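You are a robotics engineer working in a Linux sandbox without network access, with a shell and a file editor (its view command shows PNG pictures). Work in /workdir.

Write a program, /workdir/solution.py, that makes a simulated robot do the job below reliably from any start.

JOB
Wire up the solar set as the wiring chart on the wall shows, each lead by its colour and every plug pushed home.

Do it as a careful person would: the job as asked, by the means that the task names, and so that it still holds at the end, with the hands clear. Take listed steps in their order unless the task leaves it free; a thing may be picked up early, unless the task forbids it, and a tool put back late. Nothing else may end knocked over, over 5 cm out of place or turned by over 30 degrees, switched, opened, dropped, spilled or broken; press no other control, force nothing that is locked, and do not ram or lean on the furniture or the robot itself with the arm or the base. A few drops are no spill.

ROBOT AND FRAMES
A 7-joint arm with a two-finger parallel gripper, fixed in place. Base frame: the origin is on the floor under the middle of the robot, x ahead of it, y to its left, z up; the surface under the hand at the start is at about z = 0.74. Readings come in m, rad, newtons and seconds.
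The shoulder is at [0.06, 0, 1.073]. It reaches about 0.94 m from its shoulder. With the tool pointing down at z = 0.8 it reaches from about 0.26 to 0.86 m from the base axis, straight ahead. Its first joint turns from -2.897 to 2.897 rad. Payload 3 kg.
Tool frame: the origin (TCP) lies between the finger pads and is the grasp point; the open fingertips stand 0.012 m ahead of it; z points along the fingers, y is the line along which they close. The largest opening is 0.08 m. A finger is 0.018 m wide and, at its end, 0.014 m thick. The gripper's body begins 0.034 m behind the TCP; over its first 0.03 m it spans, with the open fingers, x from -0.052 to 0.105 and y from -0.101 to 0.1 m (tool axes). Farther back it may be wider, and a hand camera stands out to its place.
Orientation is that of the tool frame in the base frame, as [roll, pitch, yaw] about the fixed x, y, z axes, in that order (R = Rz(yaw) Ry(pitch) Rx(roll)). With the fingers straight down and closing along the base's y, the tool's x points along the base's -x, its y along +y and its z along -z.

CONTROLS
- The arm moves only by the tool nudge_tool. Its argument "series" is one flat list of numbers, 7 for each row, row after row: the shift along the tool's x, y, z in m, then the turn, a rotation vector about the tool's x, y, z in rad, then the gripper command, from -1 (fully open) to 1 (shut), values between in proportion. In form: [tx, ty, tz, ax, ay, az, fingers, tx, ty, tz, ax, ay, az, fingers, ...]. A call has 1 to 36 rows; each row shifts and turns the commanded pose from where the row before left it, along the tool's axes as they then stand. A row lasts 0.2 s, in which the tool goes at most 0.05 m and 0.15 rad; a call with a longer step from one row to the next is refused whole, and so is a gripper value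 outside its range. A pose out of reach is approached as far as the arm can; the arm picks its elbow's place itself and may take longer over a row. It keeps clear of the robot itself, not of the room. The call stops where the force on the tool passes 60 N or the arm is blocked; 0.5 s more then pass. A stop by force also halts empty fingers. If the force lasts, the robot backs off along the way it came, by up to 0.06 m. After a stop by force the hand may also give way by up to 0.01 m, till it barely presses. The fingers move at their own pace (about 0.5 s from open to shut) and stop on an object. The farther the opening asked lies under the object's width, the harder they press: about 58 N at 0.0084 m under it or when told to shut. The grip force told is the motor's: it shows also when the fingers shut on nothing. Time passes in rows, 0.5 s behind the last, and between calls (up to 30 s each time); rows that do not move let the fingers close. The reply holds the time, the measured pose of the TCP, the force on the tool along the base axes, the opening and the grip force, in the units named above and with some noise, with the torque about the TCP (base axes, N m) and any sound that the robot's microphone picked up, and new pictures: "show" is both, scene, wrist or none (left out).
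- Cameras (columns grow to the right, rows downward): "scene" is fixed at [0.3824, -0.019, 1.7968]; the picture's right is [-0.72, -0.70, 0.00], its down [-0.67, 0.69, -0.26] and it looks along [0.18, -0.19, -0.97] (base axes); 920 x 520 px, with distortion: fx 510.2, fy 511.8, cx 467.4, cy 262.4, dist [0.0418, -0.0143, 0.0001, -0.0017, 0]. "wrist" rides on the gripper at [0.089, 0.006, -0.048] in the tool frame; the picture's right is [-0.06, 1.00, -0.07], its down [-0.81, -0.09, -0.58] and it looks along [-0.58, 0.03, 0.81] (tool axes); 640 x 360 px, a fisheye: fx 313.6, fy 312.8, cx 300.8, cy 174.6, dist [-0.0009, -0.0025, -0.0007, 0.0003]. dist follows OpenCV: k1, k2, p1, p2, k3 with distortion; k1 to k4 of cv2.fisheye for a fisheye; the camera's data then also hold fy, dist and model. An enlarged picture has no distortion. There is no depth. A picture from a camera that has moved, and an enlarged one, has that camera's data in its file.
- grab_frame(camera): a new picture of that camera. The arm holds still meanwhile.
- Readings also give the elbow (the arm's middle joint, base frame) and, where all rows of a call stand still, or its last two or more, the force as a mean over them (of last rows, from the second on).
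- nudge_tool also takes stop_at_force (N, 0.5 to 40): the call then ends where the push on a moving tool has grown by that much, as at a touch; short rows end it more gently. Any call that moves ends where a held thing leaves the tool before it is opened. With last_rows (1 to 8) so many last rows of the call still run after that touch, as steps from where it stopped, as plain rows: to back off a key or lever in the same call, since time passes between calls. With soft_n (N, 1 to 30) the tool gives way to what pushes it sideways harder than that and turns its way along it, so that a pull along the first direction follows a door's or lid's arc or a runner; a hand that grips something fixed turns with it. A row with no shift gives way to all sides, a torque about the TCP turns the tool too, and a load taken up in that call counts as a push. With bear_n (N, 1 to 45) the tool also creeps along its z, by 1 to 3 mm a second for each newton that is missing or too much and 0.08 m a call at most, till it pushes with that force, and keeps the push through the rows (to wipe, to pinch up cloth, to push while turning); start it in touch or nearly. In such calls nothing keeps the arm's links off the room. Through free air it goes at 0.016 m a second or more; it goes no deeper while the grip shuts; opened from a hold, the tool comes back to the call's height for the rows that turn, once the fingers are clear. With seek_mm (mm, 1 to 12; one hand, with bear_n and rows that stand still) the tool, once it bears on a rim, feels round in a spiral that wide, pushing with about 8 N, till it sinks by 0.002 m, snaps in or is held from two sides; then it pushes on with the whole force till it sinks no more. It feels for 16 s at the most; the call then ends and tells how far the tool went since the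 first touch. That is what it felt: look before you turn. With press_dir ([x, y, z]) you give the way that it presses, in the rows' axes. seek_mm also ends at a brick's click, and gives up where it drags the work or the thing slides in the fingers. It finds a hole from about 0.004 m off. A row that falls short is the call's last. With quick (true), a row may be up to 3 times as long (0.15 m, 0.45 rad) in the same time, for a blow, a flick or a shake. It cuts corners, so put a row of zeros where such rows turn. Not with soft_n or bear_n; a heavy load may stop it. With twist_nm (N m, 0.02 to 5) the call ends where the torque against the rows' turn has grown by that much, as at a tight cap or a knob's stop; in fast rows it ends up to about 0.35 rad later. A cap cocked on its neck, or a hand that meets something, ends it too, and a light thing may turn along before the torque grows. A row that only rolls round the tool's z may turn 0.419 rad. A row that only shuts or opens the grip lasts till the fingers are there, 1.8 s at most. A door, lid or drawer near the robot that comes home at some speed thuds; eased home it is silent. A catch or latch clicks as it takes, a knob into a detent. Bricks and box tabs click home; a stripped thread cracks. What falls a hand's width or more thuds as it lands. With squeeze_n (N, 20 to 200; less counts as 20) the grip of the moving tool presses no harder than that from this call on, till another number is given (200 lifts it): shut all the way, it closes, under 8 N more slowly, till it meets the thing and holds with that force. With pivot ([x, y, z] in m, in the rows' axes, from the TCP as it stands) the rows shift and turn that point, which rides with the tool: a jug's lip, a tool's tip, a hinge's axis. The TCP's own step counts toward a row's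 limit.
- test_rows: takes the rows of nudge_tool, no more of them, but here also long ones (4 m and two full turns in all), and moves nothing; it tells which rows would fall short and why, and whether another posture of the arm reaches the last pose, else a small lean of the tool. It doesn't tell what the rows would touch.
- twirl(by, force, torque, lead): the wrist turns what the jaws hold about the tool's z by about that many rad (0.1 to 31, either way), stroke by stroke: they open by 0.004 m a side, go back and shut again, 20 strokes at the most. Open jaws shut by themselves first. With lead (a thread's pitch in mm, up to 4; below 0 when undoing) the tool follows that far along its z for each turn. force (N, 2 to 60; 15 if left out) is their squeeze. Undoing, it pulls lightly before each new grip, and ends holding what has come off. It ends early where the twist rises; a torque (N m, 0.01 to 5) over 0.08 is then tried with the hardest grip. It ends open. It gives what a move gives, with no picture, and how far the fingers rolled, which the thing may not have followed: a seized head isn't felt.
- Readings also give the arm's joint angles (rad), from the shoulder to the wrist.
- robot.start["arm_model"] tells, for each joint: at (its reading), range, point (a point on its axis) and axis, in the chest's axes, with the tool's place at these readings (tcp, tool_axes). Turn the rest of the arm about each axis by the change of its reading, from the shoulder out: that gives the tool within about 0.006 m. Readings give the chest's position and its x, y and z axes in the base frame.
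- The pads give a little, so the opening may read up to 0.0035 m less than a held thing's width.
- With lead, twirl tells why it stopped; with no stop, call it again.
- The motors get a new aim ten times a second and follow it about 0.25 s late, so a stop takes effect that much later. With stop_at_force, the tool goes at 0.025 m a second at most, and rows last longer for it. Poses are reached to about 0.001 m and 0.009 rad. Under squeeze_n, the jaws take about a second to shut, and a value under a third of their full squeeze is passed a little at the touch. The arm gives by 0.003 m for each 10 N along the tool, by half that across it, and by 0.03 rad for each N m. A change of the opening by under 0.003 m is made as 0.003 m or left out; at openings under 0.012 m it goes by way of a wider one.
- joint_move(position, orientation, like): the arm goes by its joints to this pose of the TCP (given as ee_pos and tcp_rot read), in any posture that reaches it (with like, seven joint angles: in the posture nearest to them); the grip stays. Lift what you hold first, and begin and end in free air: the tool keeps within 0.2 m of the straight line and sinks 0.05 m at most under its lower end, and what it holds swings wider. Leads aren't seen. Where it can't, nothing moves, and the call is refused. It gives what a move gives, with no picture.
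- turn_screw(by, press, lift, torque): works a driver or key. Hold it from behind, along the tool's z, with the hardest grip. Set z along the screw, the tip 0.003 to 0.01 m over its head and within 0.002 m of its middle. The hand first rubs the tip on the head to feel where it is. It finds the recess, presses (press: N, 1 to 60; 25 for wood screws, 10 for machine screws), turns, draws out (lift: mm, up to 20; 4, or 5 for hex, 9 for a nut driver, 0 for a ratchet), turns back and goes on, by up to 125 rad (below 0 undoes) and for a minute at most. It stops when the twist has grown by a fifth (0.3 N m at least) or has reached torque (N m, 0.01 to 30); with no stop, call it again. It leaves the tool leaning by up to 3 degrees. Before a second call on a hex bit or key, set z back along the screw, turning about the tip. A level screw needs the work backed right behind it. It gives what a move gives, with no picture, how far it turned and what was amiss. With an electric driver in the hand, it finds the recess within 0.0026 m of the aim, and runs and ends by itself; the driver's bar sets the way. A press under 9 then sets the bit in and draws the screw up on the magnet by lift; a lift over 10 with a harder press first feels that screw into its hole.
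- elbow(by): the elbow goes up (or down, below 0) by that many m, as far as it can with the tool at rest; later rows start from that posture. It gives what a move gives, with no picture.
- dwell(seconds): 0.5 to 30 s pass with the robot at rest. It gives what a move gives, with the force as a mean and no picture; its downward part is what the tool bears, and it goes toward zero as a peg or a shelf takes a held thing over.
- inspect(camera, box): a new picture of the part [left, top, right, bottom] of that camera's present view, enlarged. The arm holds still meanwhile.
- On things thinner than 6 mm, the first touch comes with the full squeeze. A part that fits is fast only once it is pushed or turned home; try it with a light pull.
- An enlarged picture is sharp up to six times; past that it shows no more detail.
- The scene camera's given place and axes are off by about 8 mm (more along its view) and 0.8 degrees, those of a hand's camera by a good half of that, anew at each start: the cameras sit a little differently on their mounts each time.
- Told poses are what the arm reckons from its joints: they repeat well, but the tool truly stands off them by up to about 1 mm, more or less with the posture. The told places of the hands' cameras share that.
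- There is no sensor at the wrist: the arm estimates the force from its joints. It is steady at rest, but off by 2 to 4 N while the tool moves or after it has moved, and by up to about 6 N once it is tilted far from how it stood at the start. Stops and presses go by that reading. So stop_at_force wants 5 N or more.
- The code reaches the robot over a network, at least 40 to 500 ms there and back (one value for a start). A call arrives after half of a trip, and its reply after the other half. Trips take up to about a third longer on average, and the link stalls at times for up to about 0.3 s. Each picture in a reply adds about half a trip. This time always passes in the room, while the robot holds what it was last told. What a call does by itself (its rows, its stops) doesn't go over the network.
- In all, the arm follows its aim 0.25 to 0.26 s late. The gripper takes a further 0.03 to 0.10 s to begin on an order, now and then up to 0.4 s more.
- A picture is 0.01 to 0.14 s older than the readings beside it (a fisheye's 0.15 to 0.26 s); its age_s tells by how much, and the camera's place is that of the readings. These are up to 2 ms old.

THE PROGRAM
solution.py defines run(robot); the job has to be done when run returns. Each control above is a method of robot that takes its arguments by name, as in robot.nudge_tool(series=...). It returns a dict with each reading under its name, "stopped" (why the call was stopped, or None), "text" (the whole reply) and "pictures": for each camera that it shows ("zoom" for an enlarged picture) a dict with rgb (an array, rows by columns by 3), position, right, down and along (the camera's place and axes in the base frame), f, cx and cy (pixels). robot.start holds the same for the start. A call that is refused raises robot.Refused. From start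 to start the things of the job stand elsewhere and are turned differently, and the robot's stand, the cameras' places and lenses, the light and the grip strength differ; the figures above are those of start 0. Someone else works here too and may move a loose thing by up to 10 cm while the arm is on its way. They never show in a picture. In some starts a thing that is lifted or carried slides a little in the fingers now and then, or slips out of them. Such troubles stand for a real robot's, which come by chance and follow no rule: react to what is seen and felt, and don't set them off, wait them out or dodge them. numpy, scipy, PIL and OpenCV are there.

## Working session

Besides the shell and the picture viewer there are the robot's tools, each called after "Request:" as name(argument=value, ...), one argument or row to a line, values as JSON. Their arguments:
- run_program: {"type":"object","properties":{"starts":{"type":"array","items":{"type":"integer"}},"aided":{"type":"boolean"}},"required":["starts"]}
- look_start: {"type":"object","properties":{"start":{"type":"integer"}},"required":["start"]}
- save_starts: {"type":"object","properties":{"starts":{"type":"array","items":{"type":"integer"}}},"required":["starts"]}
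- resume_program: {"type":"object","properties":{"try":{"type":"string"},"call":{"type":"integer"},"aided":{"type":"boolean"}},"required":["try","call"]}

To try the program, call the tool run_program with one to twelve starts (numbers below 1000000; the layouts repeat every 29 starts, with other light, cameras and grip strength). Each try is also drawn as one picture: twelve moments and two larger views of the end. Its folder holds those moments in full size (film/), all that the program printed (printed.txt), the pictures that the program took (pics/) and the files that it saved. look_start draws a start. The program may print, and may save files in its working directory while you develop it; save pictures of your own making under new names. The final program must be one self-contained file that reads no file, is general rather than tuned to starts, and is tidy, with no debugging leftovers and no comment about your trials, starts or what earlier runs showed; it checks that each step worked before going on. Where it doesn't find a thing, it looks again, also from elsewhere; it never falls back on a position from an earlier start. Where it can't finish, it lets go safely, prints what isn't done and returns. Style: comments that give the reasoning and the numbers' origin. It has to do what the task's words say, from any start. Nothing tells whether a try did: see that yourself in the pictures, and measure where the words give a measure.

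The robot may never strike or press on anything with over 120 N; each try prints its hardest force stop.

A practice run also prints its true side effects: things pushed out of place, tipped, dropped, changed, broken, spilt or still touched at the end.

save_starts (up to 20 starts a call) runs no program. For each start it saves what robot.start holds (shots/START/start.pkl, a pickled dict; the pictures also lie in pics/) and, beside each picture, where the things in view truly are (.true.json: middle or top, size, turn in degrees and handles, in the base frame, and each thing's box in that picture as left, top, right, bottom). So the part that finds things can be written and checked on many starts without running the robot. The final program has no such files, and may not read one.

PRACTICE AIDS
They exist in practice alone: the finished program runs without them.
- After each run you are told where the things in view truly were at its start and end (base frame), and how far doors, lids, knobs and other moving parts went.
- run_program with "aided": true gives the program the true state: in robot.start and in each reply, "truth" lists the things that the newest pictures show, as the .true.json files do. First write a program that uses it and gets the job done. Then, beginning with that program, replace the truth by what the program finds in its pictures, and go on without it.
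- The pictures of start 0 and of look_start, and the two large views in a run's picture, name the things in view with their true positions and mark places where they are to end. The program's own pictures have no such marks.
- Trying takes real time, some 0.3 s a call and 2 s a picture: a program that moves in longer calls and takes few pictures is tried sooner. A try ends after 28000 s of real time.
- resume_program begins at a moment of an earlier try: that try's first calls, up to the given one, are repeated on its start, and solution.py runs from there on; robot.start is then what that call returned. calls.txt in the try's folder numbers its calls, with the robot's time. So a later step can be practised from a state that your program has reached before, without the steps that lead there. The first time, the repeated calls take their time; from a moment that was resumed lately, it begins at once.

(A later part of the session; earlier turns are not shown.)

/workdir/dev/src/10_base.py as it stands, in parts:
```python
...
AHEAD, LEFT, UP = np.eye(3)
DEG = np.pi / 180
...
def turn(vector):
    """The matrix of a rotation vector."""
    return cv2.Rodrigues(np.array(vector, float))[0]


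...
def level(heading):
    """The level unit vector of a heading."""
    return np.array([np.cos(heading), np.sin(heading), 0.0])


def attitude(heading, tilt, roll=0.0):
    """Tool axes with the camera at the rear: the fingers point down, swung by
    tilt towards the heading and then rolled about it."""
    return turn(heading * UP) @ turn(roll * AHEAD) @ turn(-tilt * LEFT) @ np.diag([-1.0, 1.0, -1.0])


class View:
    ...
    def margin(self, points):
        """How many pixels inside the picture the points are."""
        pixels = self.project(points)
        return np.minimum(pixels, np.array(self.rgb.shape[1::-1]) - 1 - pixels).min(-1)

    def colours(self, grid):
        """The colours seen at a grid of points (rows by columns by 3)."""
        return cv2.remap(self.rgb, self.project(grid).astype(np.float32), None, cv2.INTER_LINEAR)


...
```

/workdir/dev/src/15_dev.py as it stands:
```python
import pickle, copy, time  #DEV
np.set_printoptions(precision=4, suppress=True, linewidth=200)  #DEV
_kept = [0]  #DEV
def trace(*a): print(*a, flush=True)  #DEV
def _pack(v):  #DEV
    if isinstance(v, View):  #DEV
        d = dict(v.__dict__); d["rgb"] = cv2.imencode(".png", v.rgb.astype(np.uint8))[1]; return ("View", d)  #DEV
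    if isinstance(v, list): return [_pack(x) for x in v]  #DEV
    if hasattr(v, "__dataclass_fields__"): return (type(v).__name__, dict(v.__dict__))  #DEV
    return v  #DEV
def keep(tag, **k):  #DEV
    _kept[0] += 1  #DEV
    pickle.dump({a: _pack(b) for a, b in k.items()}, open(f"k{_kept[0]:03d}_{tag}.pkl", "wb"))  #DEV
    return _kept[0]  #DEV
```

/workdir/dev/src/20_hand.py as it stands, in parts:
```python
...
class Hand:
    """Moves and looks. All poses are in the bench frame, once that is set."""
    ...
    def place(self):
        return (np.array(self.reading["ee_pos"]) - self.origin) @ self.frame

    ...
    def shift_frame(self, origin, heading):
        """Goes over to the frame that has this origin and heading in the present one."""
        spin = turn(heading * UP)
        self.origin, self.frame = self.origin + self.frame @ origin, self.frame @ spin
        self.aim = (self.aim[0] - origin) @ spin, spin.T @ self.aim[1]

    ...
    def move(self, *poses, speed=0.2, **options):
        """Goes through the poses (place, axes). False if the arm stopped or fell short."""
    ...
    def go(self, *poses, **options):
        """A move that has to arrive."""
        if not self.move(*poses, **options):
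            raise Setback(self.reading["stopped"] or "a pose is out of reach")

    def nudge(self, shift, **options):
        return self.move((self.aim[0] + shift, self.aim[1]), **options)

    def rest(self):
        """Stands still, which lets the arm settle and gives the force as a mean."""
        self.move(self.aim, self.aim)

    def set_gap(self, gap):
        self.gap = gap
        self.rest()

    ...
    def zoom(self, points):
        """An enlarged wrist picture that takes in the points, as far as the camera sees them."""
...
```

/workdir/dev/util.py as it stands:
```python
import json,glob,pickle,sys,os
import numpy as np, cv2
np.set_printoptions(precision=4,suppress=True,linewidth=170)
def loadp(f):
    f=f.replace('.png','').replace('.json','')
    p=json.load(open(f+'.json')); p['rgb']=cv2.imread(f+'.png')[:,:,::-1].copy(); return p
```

Request:
run_program(
  starts=[11,15,16,18,25,28],
)

```text
start 11: the program ran to its end; ended at 80 s after 54 calls; force stops 0; side effects: none; picture: runs/008_start11/film.png
truly, at the start (base frame, m): yellow lead middle [0.353, 0.464, 0.748]; yellow plug middle [0.329, 0.602, 0.752], turned -87.0 degrees; yellow plug middle [0.596, 0.36, 0.752], turned -107.0 degrees; red lead middle [0.634, 0.21, 0.749]; red plug middle [0.837, 0.074, 0.752], turned -82.0 degrees; red plug middle [0.617, 0.398, 0.752], turned -100.0 degrees; white lead middle [0.705, 0.174, 0.748]; white plug middle [0.756, 0.29, 0.752], turned -68.0 degrees; white plug middle [0.803, 0.136, 0.752], turned -58.0 degrees; green lead middle [0.447, 0.416, 0.748]; green plug middle [0.517, 0.459, 0.752], turned 17.0 degrees; green plug middle [0.385, 0.542, 0.752], turned -5.0 degrees
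truly, at the end (base frame, m): yellow lead middle [0.353, 0.464, 0.748]; yellow plug middle [0.329, 0.602, 0.752], turned -87.0 degrees; yellow plug middle [0.596, 0.36, 0.752], turned -107.0 degrees; red lead middle [0.634, 0.21, 0.749]; red plug middle [0.837, 0.074, 0.752], turned -82.0 degrees; red plug middle [0.617, 0.398, 0.752], turned -100.0 degrees; white lead middle [0.705, 0.174, 0.748]; white plug middle [0.756, 0.29, 0.752], turned -68.0 degrees; white plug middle [0.803, 0.136, 0.752], turned -58.0 degrees; green lead middle [0.447, 0.416, 0.748]; green plug middle [0.517, 0.459, 0.752], turned 17.0 degrees; green plug middle [0.385, 0.542, 0.752], turned -5.0 degrees; camping bowl middle [0.319, 0.793, 0.769], turned -29.0 degrees; camping cup middle [0.199, 0.721, 0.781], turned -38.0 degrees; camping cup middle [0.129, 0.658, 0.781], turned -51.0 degrees
1.9373312 [0.6952 0.4102 0.74  ] 45.0
start [-0.3796 -0.1231  0.3307]
True [0.412, 0.075, 0.103, 1.709, -0.077, 1.606, -0.265] 6.0
survey [ 5  6  8 10  8  6  7  5] 55 [0.1395 0.585 ] [ 3.8512  0.376  -0.4984 -4.2522 -3.7343 -2.2285]
frame change [-0.0114  0.0015  0.0043] -1.7757274035655453 size 1.0794562838825743
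[[  -2.8    0.3    0.2    0.     0.    -0.2   -0.9   -2.1]
 [ 329.7  174.9   71.2   23.8  -23.7  -71.3 -174.9 -329.5]
 [  43.2   43.1   43.2   43.2   43.2   43.2   43.1   43.3]] [0.6861 0.4032 0.7443]
[0.274, 0.038, 0.248, 1.745, -0.07, 1.616, -0.223] 50.8
[0.307, -0.283, 0.169, 2.302, 0.314, 0.634, -0.485]
{'stopped': None, 'text': 'would fall short: row 2 (row 2: the arm is stretched; short by 0.511 m and 0.0 rad; no clear posture reaches the last pose from here)', 'would fall short': 'row 2 (row 2: the arm is stretched; short by 0.511 m and 0.0 rad; no clear posture reaches the last pose from here)', 'pictures': {}}
{'stopped': None, 'text': 'every row is in reach', 'every row is in reach': '', 'pictures': {}}
move: stopped in row 18: the force on the tool changed by as much as was asked; the commanded pose now lies on the row's line, as far along as the tool got [] [0.232, 1.002, 0.04, 1.347, -0.049, 0.787, -0.473]
touch [-0.0878 -0.21    0.0116] [ 0.0849 -0.6836  0.04  ]
move: stopped in row 18: the force on the tool changed by as much as was asked; the commanded pose now lies on the row's line, as far along as the tool got [] [0.719, 0.791, 0.157, 1.775, -0.194, 0.593, 0.239]
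touch [-0.0882  0.211   0.0119] [ 1.3901 -0.1125  0.1   ]

start 15: the program ran to its end; ended at 67 s after 54 calls; force stops 0; side effects: none; picture: runs/008_start15/film.png
truly, at the start (base frame, m): yellow lead middle [0.091, 0.461, 0.749]; yellow plug middle [-0.09, 0.541, 0.753], turned 16.0 degrees; yellow plug middle [0.228, 0.629, 0.753], turned 1.0 degrees; red lead middle [0.545, 0.447, 0.75]; red plug middle [0.681, 0.59, 0.753], turned 34.0 degrees; red plug middle [0.277, 0.445, 0.753], turned 75.0 degrees; white lead middle [0.412, 0.522, 0.75]; white plug middle [0.344, 0.61, 0.753], turned -19.0 degrees; white plug middle [0.517, 0.597, 0.753], turned -13.0 degrees; green lead middle [0.073, 0.526, 0.75]; green plug middle [0.064, 0.613, 0.753], turned 70.0 degrees; green plug middle [-0.039, 0.551, 0.753], turned 29.0 degrees
truly, at the end (base frame, m): 
1.8408419 [0.27  0.677 0.74 ] 90.0
start [-0.2973 -0.0882  0.3316]
True [1.056, -0.059, 0.113, 1.873, -0.093, 1.567, -0.389] 6.0
survey [ 6  5  9 10  8  8  8  6] 60 [0.1608 0.5564] [-1.7094 -0.7539 11.0024  0.9107 -0.1278 -3.0181]
frame change [0.001  0.006  0.0067] -2.2575116782508724 size 0.974299822039693
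[[   0.7   -0.2   -0.1   -0.     0.1    0.1    0.4    0.4]
 [ 330.6  175.2   64.3   21.4  -21.4  -64.3 -175.2 -330. ]
 [  38.8   38.9   39.    39.    38.9   39.    39.3   39.8]] [0.264  0.678  0.7467]
[1.148, -0.066, 0.049, 1.864, -0.084, 1.595, -0.325] 42.5
[1.229, -0.38, -0.077, 2.388, 0.269, 0.66, -0.557]
{'stopped': None, 'text': 'would fall short: row 2 (row 2: the arm is stretched; short by 0.48 m and 0.0 rad; no clear posture reaches the last pose from here)', 'would fall short': 'row 2 (row 2: the arm is stretched; short by 0.48 m and 0.0 rad; no clear posture reaches the last pose from here)', 'pictures': {}}
{'stopped': None, 'text': 'every row is in reach', 'every row is in reach': '', 'pictures': {}}
move: stopped in row 17: the force on the tool changed by as much as was asked; the commanded pose now lies on the row's line, as far along as the tool got [] [1.075, 0.937, -0.145, 1.471, 0.178, 0.742, -0.675]
touch [-0.0881 -0.2085  0.0136] [-0.4781 -0.0589  0.73  ]
move: stopped in row 16: the force on the tool changed by as much as was asked; the commanded pose now lies on the row's line, as far along as the tool got [] [1.609, 0.663, -0.023, 2.002, 0.028, 0.476, 0.033]
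touch [-0.09    0.2097  0.0136] [-0.7168  0.4121  0.86  ]

start 16: the program ran to its end; ended at 94 s after 54 calls; force stops 0; side effects: none; picture: runs/008_start16/film.png
truly, at the start (base frame, m): yellow lead middle [0.353, 0.398, 0.752]; yellow plug middle [0.222, 0.591, 0.756], turned 0.0 degrees; yellow plug middle [0.555, 0.427, 0.756], turned -48.0 degrees; red lead middle [0.704, 0.194, 0.752]; red plug middle [0.929, 0.127, 0.756], turned -82.0 degrees; red plug middle [0.682, 0.388, 0.756], turned -54.0 degrees; white lead middle [0.704, 0.178, 0.755]; white plug middle [0.7, 0.246, 0.756], turned -72.0 degrees; white plug middle [0.84, 0.2, 0.756], turned -51.0 degrees; green lead middle [0.373, 0.545, 0.753]; green plug middle [0.497, 0.55, 0.756], turned -39.0 degrees; green plug middle [0.353, 0.667, 0.756], turned -39.0 degrees
truly, at the end (base frame, m): yellow lead middle [0.353, 0.398, 0.752]; yellow plug middle [0.222, 0.591, 0.756], turned 0.0 degrees; yellow plug middle [0.555, 0.427, 0.756], turned -48.0 degrees; red lead middle [0.704, 0.194, 0.752]; red plug middle [0.929, 0.127, 0.756], turned -82.0 degrees; red plug middle [0.682, 0.388, 0.756], turned -54.0 degrees; white lead middle [0.704, 0.178, 0.755]; white plug middle [0.7, 0.246, 0.756], turned -72.0 degrees; white plug middle [0.84, 0.2, 0.756], turned -51.0 degrees; green lead middle [0.373, 0.545, 0.753]; green plug middle [0.497, 0.55, 0.756], turned -39.0 degrees; green plug middle [0.353, 0.667, 0.756], turned -39.0 degrees; camping bowl middle [0.248, 0.823, 0.773], turned -39.0 degrees; camping cup middle [0.048, 0.612, 0.789], turned -33.0 degrees; camping cup middle [0.074, 0.746, 0.789], turned -14.0 degrees
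1.764796 [0.6485 0.4423 0.74  ] 54.0
start [-0.4816 -0.2172  0.3947]
True [0.447, 0.03, 0.11, 1.766, -0.099, 1.59, -0.379] 6.0
survey [ 6  4  9 10  9  8  8  6] 60 [0.1814 0.5373] [-1.1648  3.508  -0.1512  6.9798 -4.7538  1.126 ]
frame change [0.0089 0.0132 0.0087] -4.193492517456563 size 0.9514396793789286
[[   1.5   -0.1   -0.2   -0.1    0.     0.2    0.9    0.9]
 [ 330.   174.9   62.8   20.9  -21.   -62.8 -174.8 -329.6]
 [  37.8   38.    38.1   38.1   38.1   38.    37.9   38.2]] [0.6431 0.4573 0.7487]
[0.293, 0.028, 0.314, 1.747, -0.075, 1.62, -0.253] 58.9
[0.333, -0.295, 0.22, 2.299, 0.356, 0.658, -0.543]
{'stopped': None, 'text': 'would fall short: row 2 (row 2: the arm is stretched; short by 0.511 m and 0.0 rad; no clear posture reaches the last pose from here)', 'would fall short': 'row 2 (row 2: the arm is stretched; short by 0.511 m and 0.0 rad; no clear posture reaches the last pose from here)', 'pictures': {}}
{'stopped': None, 'text': 'every row is in reach', 'every row is in reach': '', 'pictures': {}}
move: stopped in row 18: the force on the tool changed by as much as was asked; the commanded pose now lies on the row's line, as far along as the tool got [] [0.293, 0.995, 0.08, 1.347, -0.098, 0.805, -0.468]
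touch [-0.0898 -0.2097  0.0125] [ 0.5123 -0.405   0.41  ]
move: stopped in row 17: the force on the tool changed by as much as was asked; the commanded pose now lies on the row's line, as far along as the tool got [] [0.77, 0.763, 0.195, 1.822, -0.248, 0.579, 0.25]
touch [-0.0893  0.2102  0.0126] [ 1.7352 -1.558   1.02  ]

start 18: the program ran to its end; ended at 69 s after 54 calls; force stops 0; side effects: none; picture: runs/008_start18/film.png
truly, at the start (base frame, m): yellow lead middle [0.634, 0.385, 0.744]; yellow plug middle [0.5, 0.446, 0.748], turned -43.0 degrees; yellow plug middle [0.803, 0.352, 0.748], turned 16.0 degrees; red lead middle [0.586, 0.034, 0.74]; red plug middle [0.754, -0.043, 0.748], turned -43.0 degrees; red plug middle [0.549, 0.287, 0.748], turned -16.0 degrees; white lead middle [0.569, 0.196, 0.745]; white plug middle [0.64, 0.314, 0.748], turned -74.0 degrees; white plug middle [0.654, 0.131, 0.748], turned -89.0 degrees; green lead middle [0.396, 0.351, 0.745]; green plug middle [0.498, 0.296, 0.748], turned -57.0 degrees; green plug middle [0.435, 0.482, 0.748], turned -56.0 degrees; camping cup middle [0.175, 0.644, 0.779], turned -32.0 degrees; camping cup middle [0.097, 0.564, 0.779], turned -45.0 degrees; camping bowl middle [0.274, 0.684, 0.767], turned -81.0 degrees
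truly, at the end (base frame, m): yellow lead middle [0.634, 0.385, 0.744]; yellow plug middle [0.5, 0.446, 0.748], turned -43.0 degrees; yellow plug middle [0.803, 0.352, 0.748], turned 16.0 degrees; red lead middle [0.586, 0.034, 0.74]; red plug middle [0.754, -0.043, 0.748], turned -43.0 degrees; red plug middle [0.549, 0.287, 0.748], turned -16.0 degrees; white lead middle [0.569, 0.196, 0.745]; white plug middle [0.64, 0.314, 0.748], turned -74.0 degrees; white plug middle [0.654, 0.131, 0.748], turned -89.0 degrees; green lead middle [0.396, 0.351, 0.745]; green plug middle [0.498, 0.296, 0.748], turned -57.0 degrees; green plug middle [0.435, 0.482, 0.748], turned -56.0 degrees; camping bowl middle [0.274, 0.684, 0.767], turned -81.0 degrees; camping cup middle [0.175, 0.644, 0.779], turned -32.0 degrees; camping cup middle [0.097, 0.564, 0.779], turned -45.0 degrees
1.7584761 [0.6652 0.3202 0.74  ] 45.0
start [-0.1458  0.3437  0.3544]
True [0.503, -0.133, -0.113, 1.953, -0.11, 1.562, -0.379] 6.1
survey [ 5  5  9 10  9  8  6  6] 58 [0.1706 0.4045] [-2.7905  4.961  -0.2352  3.8573  9.1362  1.203 ]
frame change [0.0061 0.0067 0.0014] -1.5246507235571567 size 0.9648856900939219
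[[   1.     0.    -0.2   -0.     0.     0.1    0.4    0.8]
 [ 330.3  175.3   63.7   21.2  -21.2  -63.7 -175.1 -330.1]
 [  38.7   38.6   38.6   38.6   38.6   38.6   38.6   38.6]] [0.6648 0.3293 0.7414]
[0.407, -0.126, 0.002, 1.943, -0.086, 1.569, -0.34] 43.9
[0.468, -0.435, -0.101, 2.447, 0.243, 0.656, -0.553]
{'stopped': None, 'text': 'would fall short: row 2 (row 2: the arm is stretched; short by 0.46 m and 0.0 rad; no clear posture reaches the last pose from here)', 'would fall short': 'row 2 (row 2: the arm is stretched; short by 0.46 m and 0.0 rad; no clear posture reaches the last pose from here)', 'pictures': {}}
{'stopped': None, 'text': 'every row is in reach', 'every row is in reach': '', 'pictures': {}}
move: stopped in row 17: the force on the tool changed by as much as was asked; the commanded pose now lies on the row's line, as far along as the tool got [] [0.309, 0.904, -0.166, 1.56, 0.197, 0.695, -0.703]
touch [-0.0917 -0.2107  0.0129] [-0.0445 -0.4539  1.06  ]
move: stopped in row 17: the force on the tool changed by as much as was asked; the commanded pose now lies on the row's line, as far along as the tool got [] [0.831, 0.639, -0.014, 2.08, 0.026, 0.421, 0.038]
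touch [-0.0908  0.2096  0.0128] [-0.469 -0.451 -0.13 ]

start 25: the program ran to its end; ended at 69 s after 54 calls; force stops 0; side effects: none; picture: runs/008_start25/film.png
truly, at the start (base frame, m): 
truly, at the end (base frame, m): yellow lead middle [0.265, 0.59, 0.741]; yellow plug middle [0.021, 0.734, 0.745], turned 55.0 degrees; yellow plug middle [0.53, 0.579, 0.745], turned -42.0 degrees; red lead middle [0.537, 0.111, 0.741]; red plug middle [0.744, 0.11, 0.745], turned -28.0 degrees; red plug middle [0.429, 0.31, 0.745], turned -37.0 degrees; white lead middle [0.538, 0.133, 0.741]; white plug middle [0.52, 0.231, 0.745], turned -54.0 degrees; white plug middle [0.664, 0.158, 0.745], turned -28.0 degrees; green lead middle [0.275, 0.321, 0.741]; green plug middle [0.412, 0.317, 0.745], turned -51.0 degrees; green plug middle [0.264, 0.423, 0.745], turned -73.0 degrees; camping bowl middle [0.14, 0.779, 0.763], turned -84.0 degrees; camping cup middle [-0.006, 0.699, 0.774], turned -41.0 degrees; camping cup middle [-0.081, 0.634, 0.774], turned -92.0 degrees
1.8851731 [0.5074 0.4532 0.74  ] 51.0
start [-0.298   0.3166  0.3408]
True [0.768, -0.302, -0.012, 2.128, -0.038, 1.578, -0.126] 6.3
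survey [ 6  5  9 10  8  5  6  4] 53 [0.1137 0.2291] [-3.9088  1.5953  0.9682  3.3555 -0.248   1.3299]
frame change [-0.0004 -0.0201 -0.0016] -2.4658823965936496 size 1.0431087519835356
[[  -1.7    0.2    0.1    0.    -0.    -0.2   -0.6   -1.2]
 [ 329.9  175.1   68.9   22.9  -23.   -68.8 -175.  -329.7]
 [  41.9   41.6   41.7   41.7   41.7   41.8   41.7   41.9]] [0.5227 0.4403 0.7384]
[0.698, -0.297, 0.026, 2.126, -0.026, 1.574, -0.122] 44.2
[0.73, -0.649, -0.023, 2.637, 0.099, 0.635, -0.208]
{'stopped': None, 'text': 'would fall short: row 2 (row 2: the arm is stretched; short by 0.414 m and 0.0 rad; no clear posture reaches the last pose from here)', 'would fall short': 'row 2 (row 2: the arm is stretched; short by 0.414 m and 0.0 rad; no clear posture reaches the last pose from here)', 'pictures': {}}
{'stopped': None, 'text': 'every row is in reach', 'every row is in reach': '', 'pictures': {}}
move: stopped in row 17: the force on the tool changed by as much as was asked; the commanded pose now lies on the row's line, as far along as the tool got [] [0.559, 0.717, -0.152, 1.948, 0.216, 0.496, -0.593]
touch [-0.0896 -0.2084  0.012 ] [-0.0738 -1.6532  1.47  ]
move: stopped in row 17: the force on the tool changed by as much as was asked; the commanded pose now lies on the row's line, as far along as the tool got [] [1.094, 0.634, 0.024, 2.11, -0.035, 0.394, 0.3]
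touch [-0.0905  0.2094  0.0119] [-0.8719 -1.9582  1.04  ]

start 28: the program ran to its end; ended at 73 s after 54 calls; force stops 0; side effects: none; picture: runs/008_start28/film.png
truly, at the start (base frame, m): yellow lead middle [0.322, 0.415, 0.74]; yellow plug middle [0.303, 0.601, 0.744], turned -63.0 degrees; yellow plug middle [0.525, 0.362, 0.744], turned -48.0 degrees; red lead middle [0.697, 0.255, 0.742]; red plug middle [0.847, 0.122, 0.744], turned -63.0 degrees; red plug middle [0.801, 0.432, 0.744], turned -83.0 degrees; white lead middle [0.63, 0.189, 0.74]; white plug middle [0.689, 0.311, 0.744], turned -80.0 degrees; white plug middle [0.717, 0.12, 0.744], turned -66.0 degrees; green lead middle [0.373, 0.411, 0.74]; green plug middle [0.493, 0.438, 0.744], turned -24.0 degrees; green plug middle [0.297, 0.532, 0.744], turned -3.0 degrees
truly, at the end (base frame, m): yellow lead middle [0.322, 0.415, 0.74]; yellow plug middle [0.303, 0.601, 0.744], turned -63.0 degrees; yellow plug middle [0.525, 0.362, 0.744], turned -48.0 degrees; red lead middle [0.697, 0.255, 0.742]; red plug middle [0.847, 0.122, 0.744], turned -63.0 degrees; red plug middle [0.801, 0.432, 0.744], turned -83.0 degrees; white lead middle [0.63, 0.189, 0.74]; white plug middle [0.689, 0.311, 0.744], turned -80.0 degrees; white plug middle [0.717, 0.12, 0.744], turned -66.0 degrees; green lead middle [0.373, 0.411, 0.74]; green plug middle [0.493, 0.438, 0.744], turned -24.0 degrees; green plug middle [0.297, 0.532, 0.744], turned -3.0 degrees; camping bowl middle [0.172, 0.738, 0.761], turned 11.0 degrees; camping cup middle [0.076, 0.697, 0.775], turned -50.0 degrees; camping cup middle [0.018, 0.621, 0.775], turned -5.0 degrees
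1.7377125 [0.6063 0.4042 0.74  ] 48.0
start [-0.1503  0.2489  0.3777]
True [0.574, -0.164, -0.007, 1.988, -0.072, 1.567, -0.26] 5.9
survey [ 6  5 10 10  9  8  8  5] 61 [0.1875 0.8113] [-0.8468 -0.201  -2.8816 -1.6136 -0.8388 -6.6386]
frame change [ 0.0048  0.002  -0.0033] -2.8964090320456912 size 0.9283452492871528
[[   2.2   -0.1   -0.2   -0.1    0.     0.3    1.2    1.4]
 [ 330.1  175.1   61.3   20.4  -20.4  -61.3 -175.  -329.8]
 [  36.9   36.9   37.1   37.2   37.2   37.1   37.    37.3]] [0.6079 0.4091 0.7367]
[0.506, -0.155, 0.08, 1.984, -0.04, 1.569, -0.199] 47.5
[0.625, -0.478, -0.058, 2.51, 0.138, 0.6, -0.314]
{'stopped': None, 'text': 'would fall short: row 2 (row 2: the arm is stretched; short by 0.453 m and 0.0 rad; no clear posture reaches the last pose from here)', 'would fall short': 'row 2 (row 2: the arm is stretched; short by 0.453 m and 0.0 rad; no clear posture reaches the last pose from here)', 'pictures': {}}
{'stopped': None, 'text': 'every row is in reach', 'every row is in reach': '', 'pictures': {}}
move: stopped in row 17: the force on the tool changed by as much as was asked; the commanded pose now lies on the row's line, as far along as the tool got [] [0.449, 0.84, -0.155, 1.702, 0.201, 0.614, -0.611]
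touch [-0.0893 -0.2102  0.013 ] [0.0527 1.7606 0.07  ]
move: stopped in row 17: the force on the tool changed by as much as was asked; the commanded pose now lies on the row's line, as far along as the tool got [] [0.976, 0.691, -0.002, 1.988, 0.005, 0.463, 0.187]
touch [-0.0888  0.21    0.0132] [0.2771 0.7278 0.41  ]
```

```bash
cd /workdir/dev && sed -i 's|^def trace.*|def trace(*a): print(*a, file=open("trace.txt", "a"))  #DEV|' src/15_dev.py && cat >> util.py <<'EOF'
def load_src(upto='99'):
    import types
    m=types.ModuleType('sol'); sys.modules['sol']=m
    src=''.join(open(f).read() for f in sorted(glob.glob('/workdir/dev/src/*.py')) if os.path.basename(f)<upto)
    open('/tmp/sol_cat.py','w').write(src)
    exec(compile(src,'/tmp/sol_cat.py','exec'),m.__dict__); m.trace=print; m.keep=lambda *a,**k:0
    return m
def unpack(m,v):
    if isinstance(v,list): return [unpack(m,x) for x in v]
    if isinstance(v,tuple) and len(v)==2 and isinstance(v[0],str) and isinstance(v[1],dict):
        o=object.__new__(getattr(m,v[0])); o.__dict__.update(v[1])
        if v[0]=='View': o.rgb=cv2.imdecode(o.rgb,1).astype(np.float32)
        return o
    return v
def loadk(m,f): return {k:unpack(m,v) for k,v in pickle.load(open(f,'rb')).items()}
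def tile(ims,cols):
    h=max(i.shape[0] for i in ims); w=max(i.shape[1] for i in ims)
    ims=[np.pad(i,((0,h-i.shape[0]),(0,w-i.shape[1]),(0,0))) for i in ims]
    while len(ims)%cols: ims.append(np.zeros_like(ims[0]))
    return np.vstack([np.hstack(ims[i:i+cols]) for i in range(0,len(ims),cols)])
def show(ims,cols=1,f='/workdir/tmp/m.jpg'):
    cv2.imwrite(f,np.clip(tile(ims,cols),0,255).astype(np.uint8)[:,:,::-1],[1,90])
def label(im,t):
    im=np.ascontiguousarray(np.clip(im,0,255).astype(np.uint8)); cv2.putText(im,t,(4,16),0,.55,(0,255,255),1); return im
EOF
python3 - <<'EOF'
from util import *
m=load_src(); ims=[]
x,y=np.meshgrid(np.arange(0.2,-0.36,-0.001),np.arange(0.6,-0.6,-0.001),indexing='ij'); G=np.dstack([x,y,0*x+0.004])
for f in sorted(glob.glob('../runs/008*/k*over.pkl')):
    k=loadk(m,f); V=k['views']
    M=np.array([v.margin(G) for v in V]); C=np.array([v.colours(G) for v in V])
    im=np.take_along_axis(C,M.argmax(0)[None,...,None],0)[0]
    print([(v.rgb.shape,v.focal[0]) for v in V],V[0].place)
    for t in range(0,1200,100): im[:,t,1]+=30
    for t in range(0,560,100): im[t,:,1]+=30
    ims.append(label(cv2.resize(im,None,fx=.8,fy=.8,interpolation=cv2.INTER_AREA),f.split('/')[2]))
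show(ims,2)
EOF
```

```text
[((640, 640, 3), np.float64(819.1)), ((640, 640, 3), np.float64(935.7)), ((640, 640, 3), np.float64(972.5))] [-0.3087  0.0022  0.4878]
[((640, 640, 3), np.float64(844.1)), ((640, 640, 3), np.float64(915.3)), ((640, 640, 3), np.float64(904.9))] [-0.3023 -0.0012  0.4778]
[((640, 640, 3), np.float64(915.3)), ((640, 640, 3), np.float64(935.1)), ((640, 640, 3), np.float64(869.3))] [-0.3044  0.0026  0.4874]
[((640, 640, 3), np.float64(925.4)), ((640, 640, 3), np.float64(936.9)), ((640, 640, 3), np.float64(841.7))] [-0.3031  0.0002  0.4852]
[((640, 640, 3), np.float64(884.3)), ((640, 640, 3), np.float64(924.2)), ((640, 640, 3), np.float64(842.7))] [-0.2978  0.0016  0.4831]
[((640, 640, 3), np.float64(859.3)), ((640, 640, 3), np.float64(938.1)), ((640, 640, 3), np.float64(893.7))] [-0.304   0.0033  0.4895]
```

View /workdir/tmp/m.jpg

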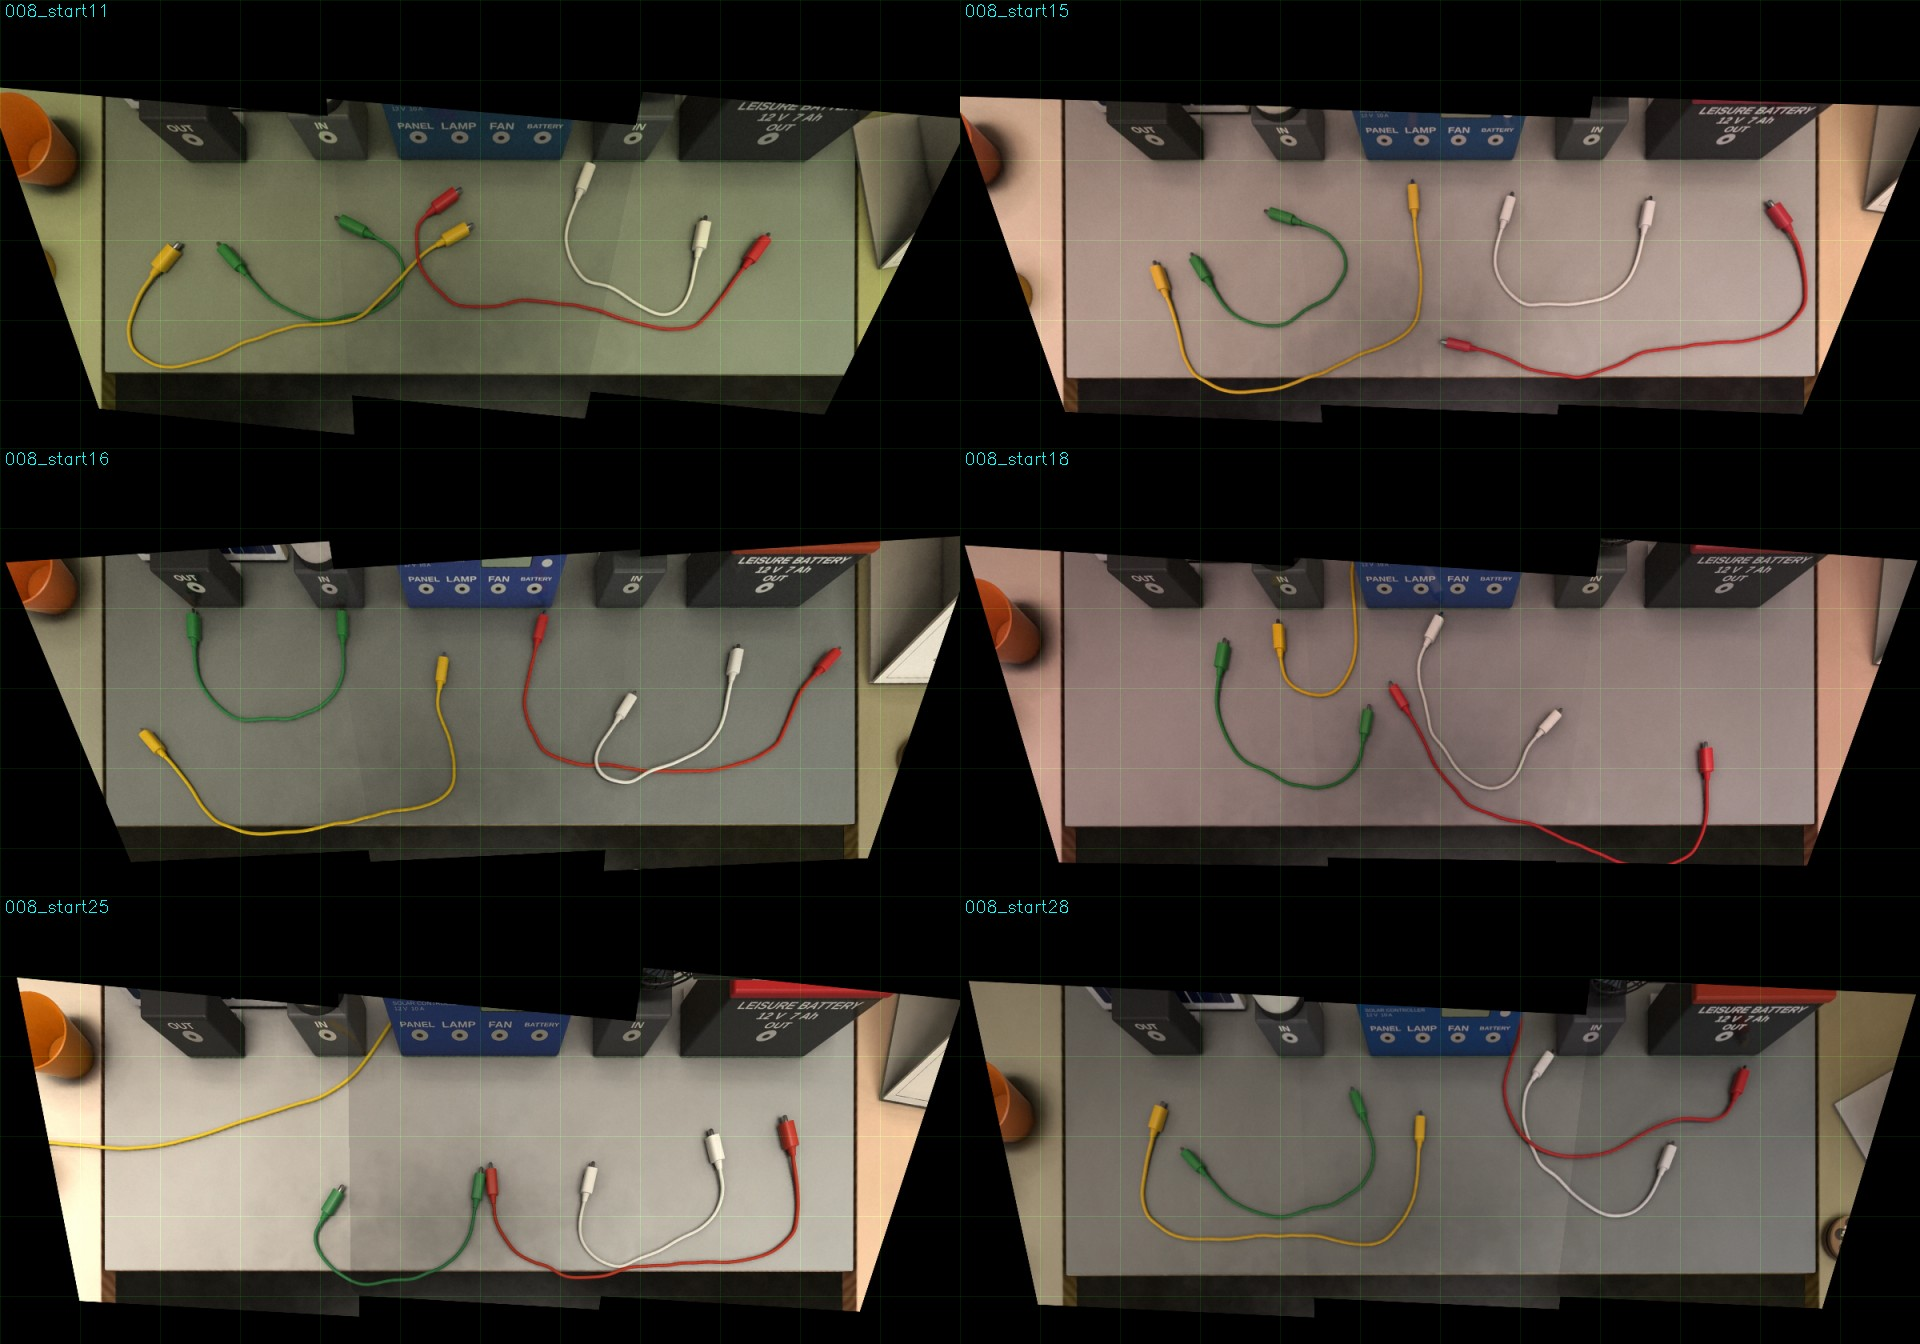

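```bash
cd /workdir/dev && python3 - <<'EOF'
from util import *
m=load_src(); ims=[]
z,y=np.meshgrid(np.arange(0.55,-0.0,-0.001),np.arange(0.35,-0.35,-0.001),indexing='ij')
for f in sorted(glob.glob('../runs/008*/k*chart.pkl'))[::2]+['../runs/008_start28/k012_chart.pkl']:
    k=loadk(m,f); o=loadk(m,f.replace('k012_chart','k010_survey'))['view']
    # wall distance from two views
    best=[]
    for X in np.arange(0.12,0.26,0.002):
        G=np.dstack([0*y+X,y,z])[330:420,330:540]; a=k['raw'].colours(G).mean(2); b=o.colours(G).mean(2)
        best.append((np.corrcoef(a.ravel(),b.ravel())[0,1],X))
    print(max(best)); X=0.18
    G=np.dstack([0*y+X,y,z])
    for v in (k['view'],k['raw'],k['scene']):
        im=v.colours(G)
        for t in range(50,700,100): im[:,t,1]+=50
        for t in range(50,550,100): im[t,:,1]+=50
        ims.append(label(cv2.resize(im,None,fx=.7,fy=.7,interpolation=cv2.INTER_AREA),f.split('/')[2]))
show(ims,3)
EOF
```

```text
(np.float64(0.23869115733960325), np.float64(0.13))
(np.float64(0.1595930335385701), np.float64(0.16600000000000004))
(np.float64(0.13347338239230153), np.float64(0.16600000000000004))
(np.float64(0.10181549927770252), np.float64(0.16400000000000003))
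```

View /workdir/tmp/m.jpg

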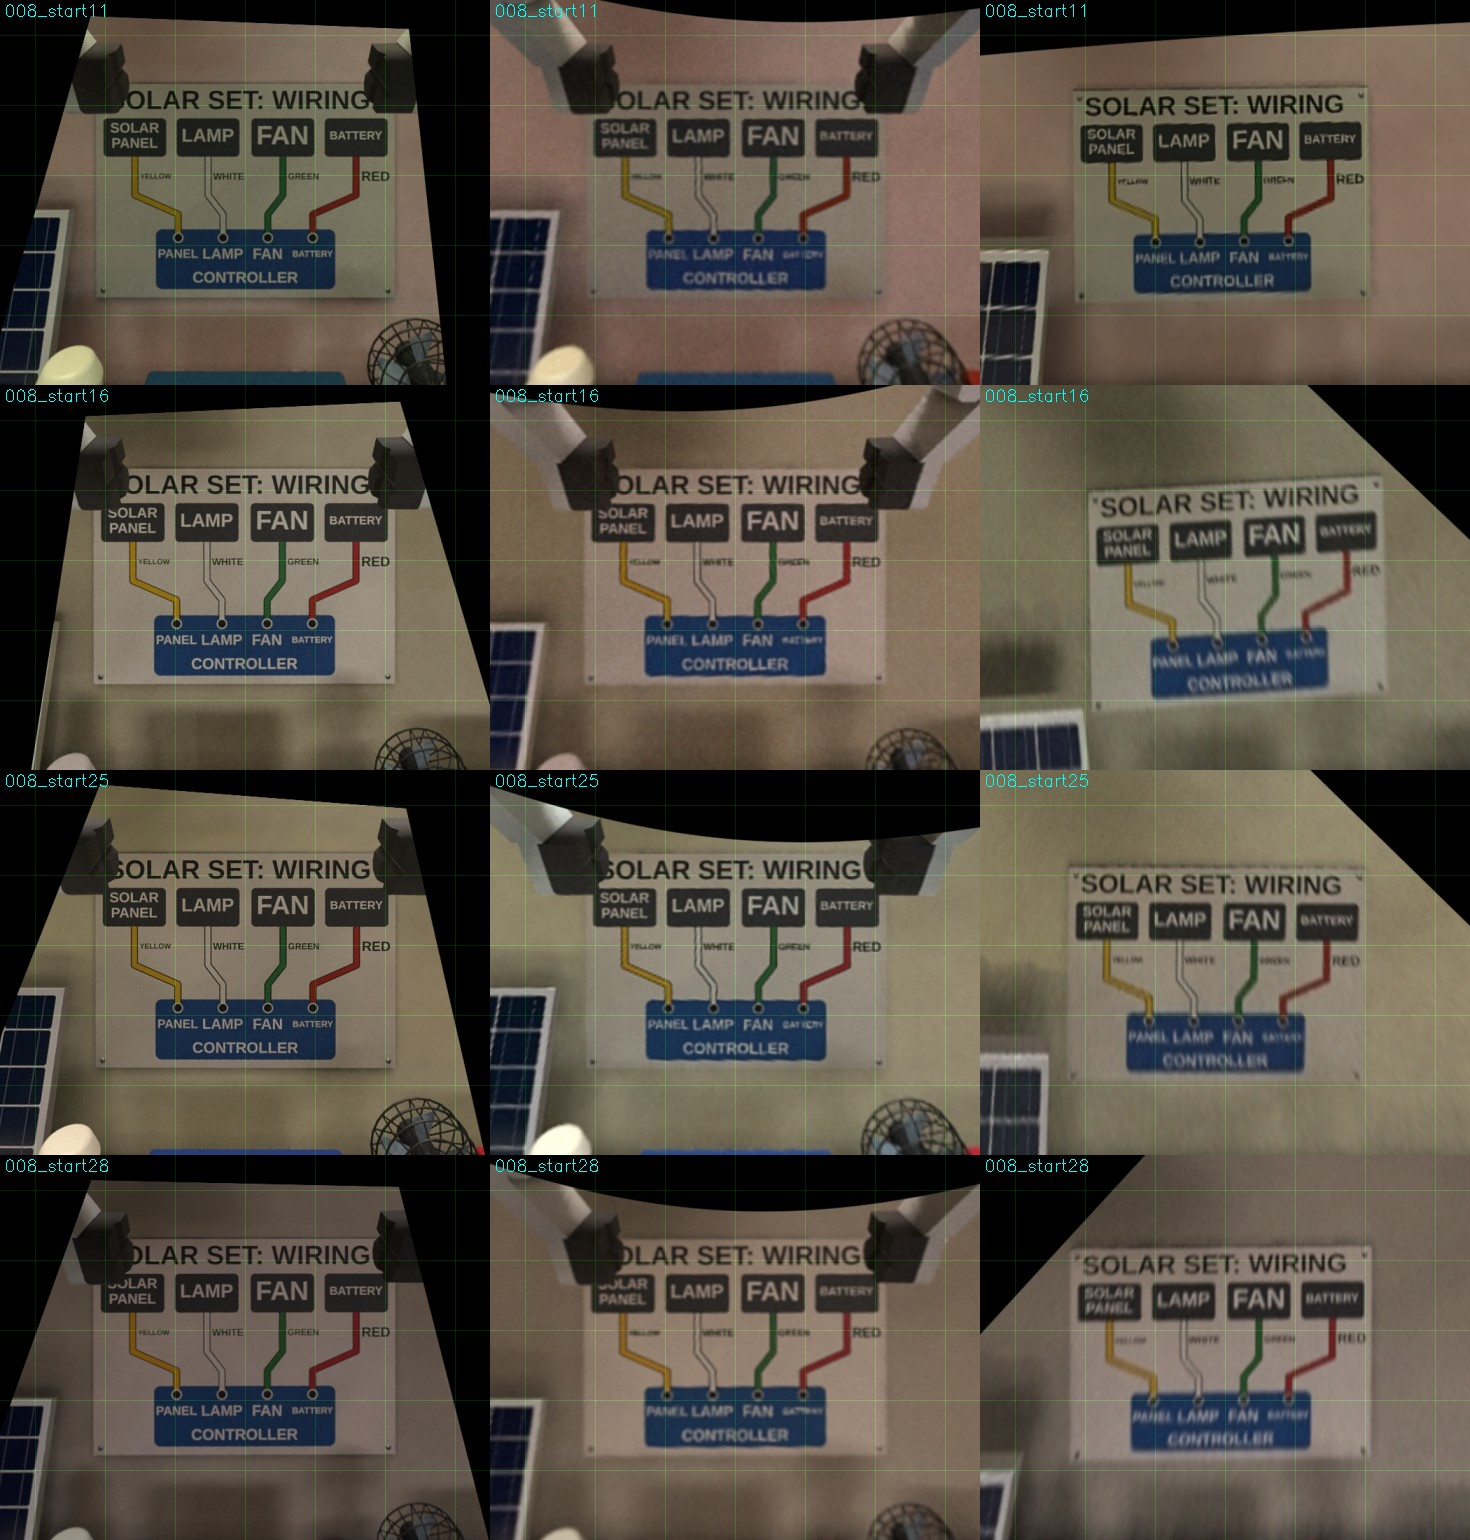

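```bash
cd /workdir/dev && python3 - <<'EOF'
from util import *
m=load_src(); ims=[]; size=1.0795
def rect(n,X,y0):
    v=loadk(m,f'../runs/008_start11/k{n:03d}_survey.pkl')['view']; print(n,v.place)
    z,y=np.meshgrid(np.arange(0.2,-0.02,-0.0005),np.arange(0.12,-0.12,-0.0005),indexing='ij')
    im=v.colours(np.dstack([0*y+X*size,y0+y*size,z*size]))*1.3
    for t in range(0,480,40): im[:,t,1]+=50
    for t in range(0,440,40): im[t,:,1]+=50
    ims.append(label(im,f'X={X} grid 2cm top z=.2'))
rect(1,0,0); rect(2,0.03,0.175); rect(8,0.03,-0.175); rect(8,0,-0.33); rect(3,0,0.33); rect(3,0.045,0.33)
# plan views from the scene camera
k=loadk(m,'../runs/008_start11/k012_chart.pkl')
show(ims,3)
EOF
```

```text
1 [-0.2743  0.0013  0.2175]
2 [-0.2295  0.0572  0.2151]
8 [-0.2295 -0.0639  0.1788]
8 [-0.2295 -0.0639  0.1788]
3 [-0.2236  0.2919  0.1771]
3 [-0.2236  0.2919  0.1771]
```

View /workdir/tmp/m.jpg

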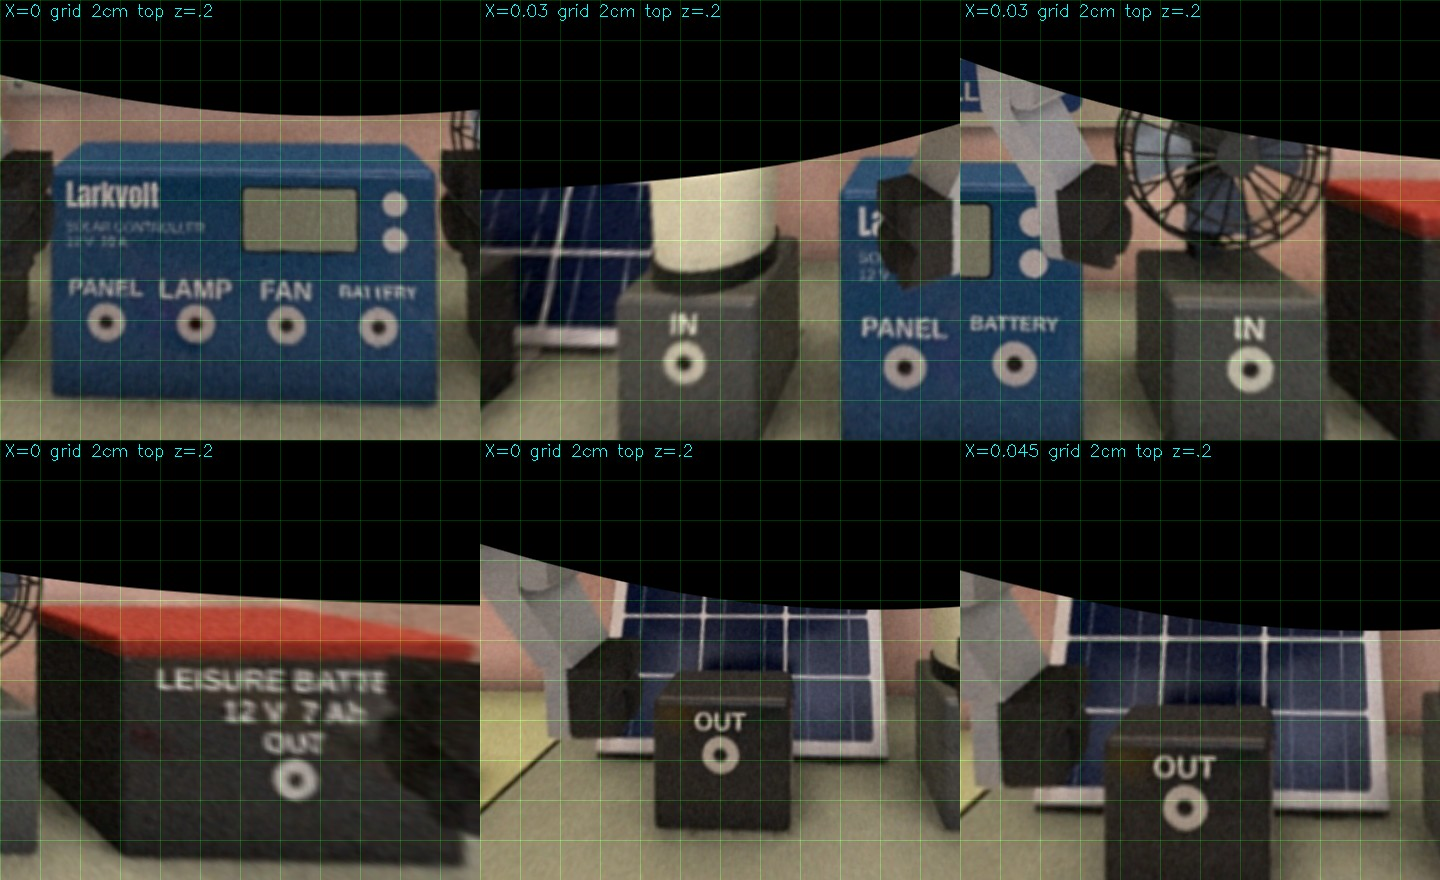

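```bash
cd /workdir/dev && cat > ex5.py <<'EOF'

def run(robot):
    hand=Hand(robot)
    hand.shift_frame(np.array([0.6520,-0.151,0.7392]),6.43*DEG)
    c=(np.array([0.582,-0.084,0.746])-hand.origin)@hand.frame; h=(38-6.43)*DEG
    G=c+level(h)*(0.0145-0.026); G[2]=0.016; R=attitude(h,29*DEG)
    hand.gap=0.024
    hand.go((G+UP*0.1,R)); hand.go((G+UP*0.015,R),speed=0.08); hand.move((G,R),speed=0.015,stop_at_force=6)
    hand.set_gap(0); dz=hand.place[2]-0.0065; trace('grip',hand.place-G,hand.opening)
    hand.go((G+UP*0.05,R),speed=0.08)
    S=np.array([0,0.0645,0.039]); R=attitude(0,29*DEG)
    tip=np.array([0.026+0.008,0,-dz])
    def pose(depth,dy=0,dzz=0,rot=(0,0,0)):
        Q=turn(np.array(rot)*DEG); return (S+[depth,dy,dzz]-Q@tip,Q@R)
    for dy,dzz,rot,seek in ((0,0,(0,0,0),0),(.0015,0,(0,0,0),0),(0,-.002,(0,0,0),0),(-.003,0,(0,0,0),0),(0,.004,(0,0,0),0),(0,0,(0,-6,0),0),(0,0,(0,-12,0),0),(0,0,(-15,0,0),0),(0.003,-0.003,(0,0,0),1)):
        hand.go(pose(-0.008,dy,dzz,rot),speed=0.05); hand.rest(); F0=hand.force; hand.heard=''
        ref=pose(0,0,0,rot)[0]
        trace('---',dy,dzz,rot,'pre',((hand.place-ref)*1000).round(1))
        ok=hand.move(pose(0.014,dy,dzz,rot),speed=0.005,stop_at_force=15)
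        trace(ok,((hand.place-ref)*1000).round(1),(hand.force-F0).round(1),hand.heard,hand.opening)
        if seek:
            hand.reading=robot.nudge_tool(series=[0,0,0,0,0,0,1]*2,bear_n=14,seek_mm=6,press_dir=(AHEAD@hand.aim[1]).tolist()); hand.aim=hand.place,hand.axes
            trace(((hand.place-ref)*1000).round(1),[x for x in hand.reading['text'].split('\n') if not x.startswith(('chest','joint','elbow','tcp','ee_'))])
        if 'snap' in hand.heard and dy==0 and dzz==0 and rot==(0,0,0):
            for i in range(12):
                hand.heard=''; hand.nudge(-0.001*AHEAD); trace('  pull',((hand.place-ref)*1000).round(1),(hand.force-F0).round(1),hand.heard)
        hand.heard=''
        hand.move(pose(-0.008,dy,dzz,rot),speed=0.01); trace('out',hand.heard)
        keep('held',view=hand.zoom(hand.place+np.array([[0,.025,.015],[0,-.025,-.035]])))
    hand.go((G+UP*0.05,attitude(h,29*DEG)),(G,attitude(h,29*DEG)),speed=0.05); hand.set_gap(0.03); hand.nudge(UP*0.1)
EOF
cat src/10_base.py src/15_dev.py src/20_hand.py src/30_bench.py ex5.py > ../solution.py
```

```text
(no output)
```

Request:
run_program(
  starts=[0],
  aided=true,
)

```text
start 0: the program ran to its end; ended at 108 s after 66 calls; force stops 0; side effects: none; picture: runs/009_start0/film.png
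truly, at the start (base frame, m): yellow lead middle [0.425, 0.013, 0.742]; yellow plug middle [0.476, 0.2, 0.746], turned -97.0 degrees; yellow plug middle [0.582, -0.084, 0.746], turned -52.0 degrees; red lead middle [0.482, -0.335, 0.742]; red plug middle [0.512, -0.544, 0.746], turned -129.0 degrees; red plug middle [0.668, -0.255, 0.746], turned -113.0 degrees; white lead middle [0.545, -0.457, 0.742]; white plug middle [0.579, -0.343, 0.746], turned -74.0 degrees; white plug middle [0.637, -0.484, 0.746], turned -18.0 degrees; green lead middle [0.468, 0.002, 0.742]; green plug middle [0.534, -0.015, 0.746], turned -20.0 degrees; green plug middle [0.529, 0.12, 0.746], turned -42.0 degrees
truly, at the end (base frame, m): yellow lead middle [0.421, 0.016, 0.742]; yellow plug middle [0.476, 0.2, 0.746], turned -94.0 degrees; yellow plug middle [0.582, -0.084, 0.746], turned -55.0 degrees; red lead middle [0.482, -0.335, 0.742]; red plug middle [0.512, -0.544, 0.746], turned -129.0 degrees; red plug middle [0.668, -0.255, 0.746], turned -113.0 degrees; white lead middle [0.545, -0.457, 0.742]; white plug middle [0.579, -0.343, 0.746], turned -74.0 degrees; white plug middle [0.637, -0.484, 0.746], turned -18.0 degrees; green lead middle [0.468, 0.002, 0.742]; green plug middle [0.534, -0.015, 0.746], turned -20.0 degrees; green plug middle [0.529, 0.12, 0.746], turned -42.0 degrees
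```

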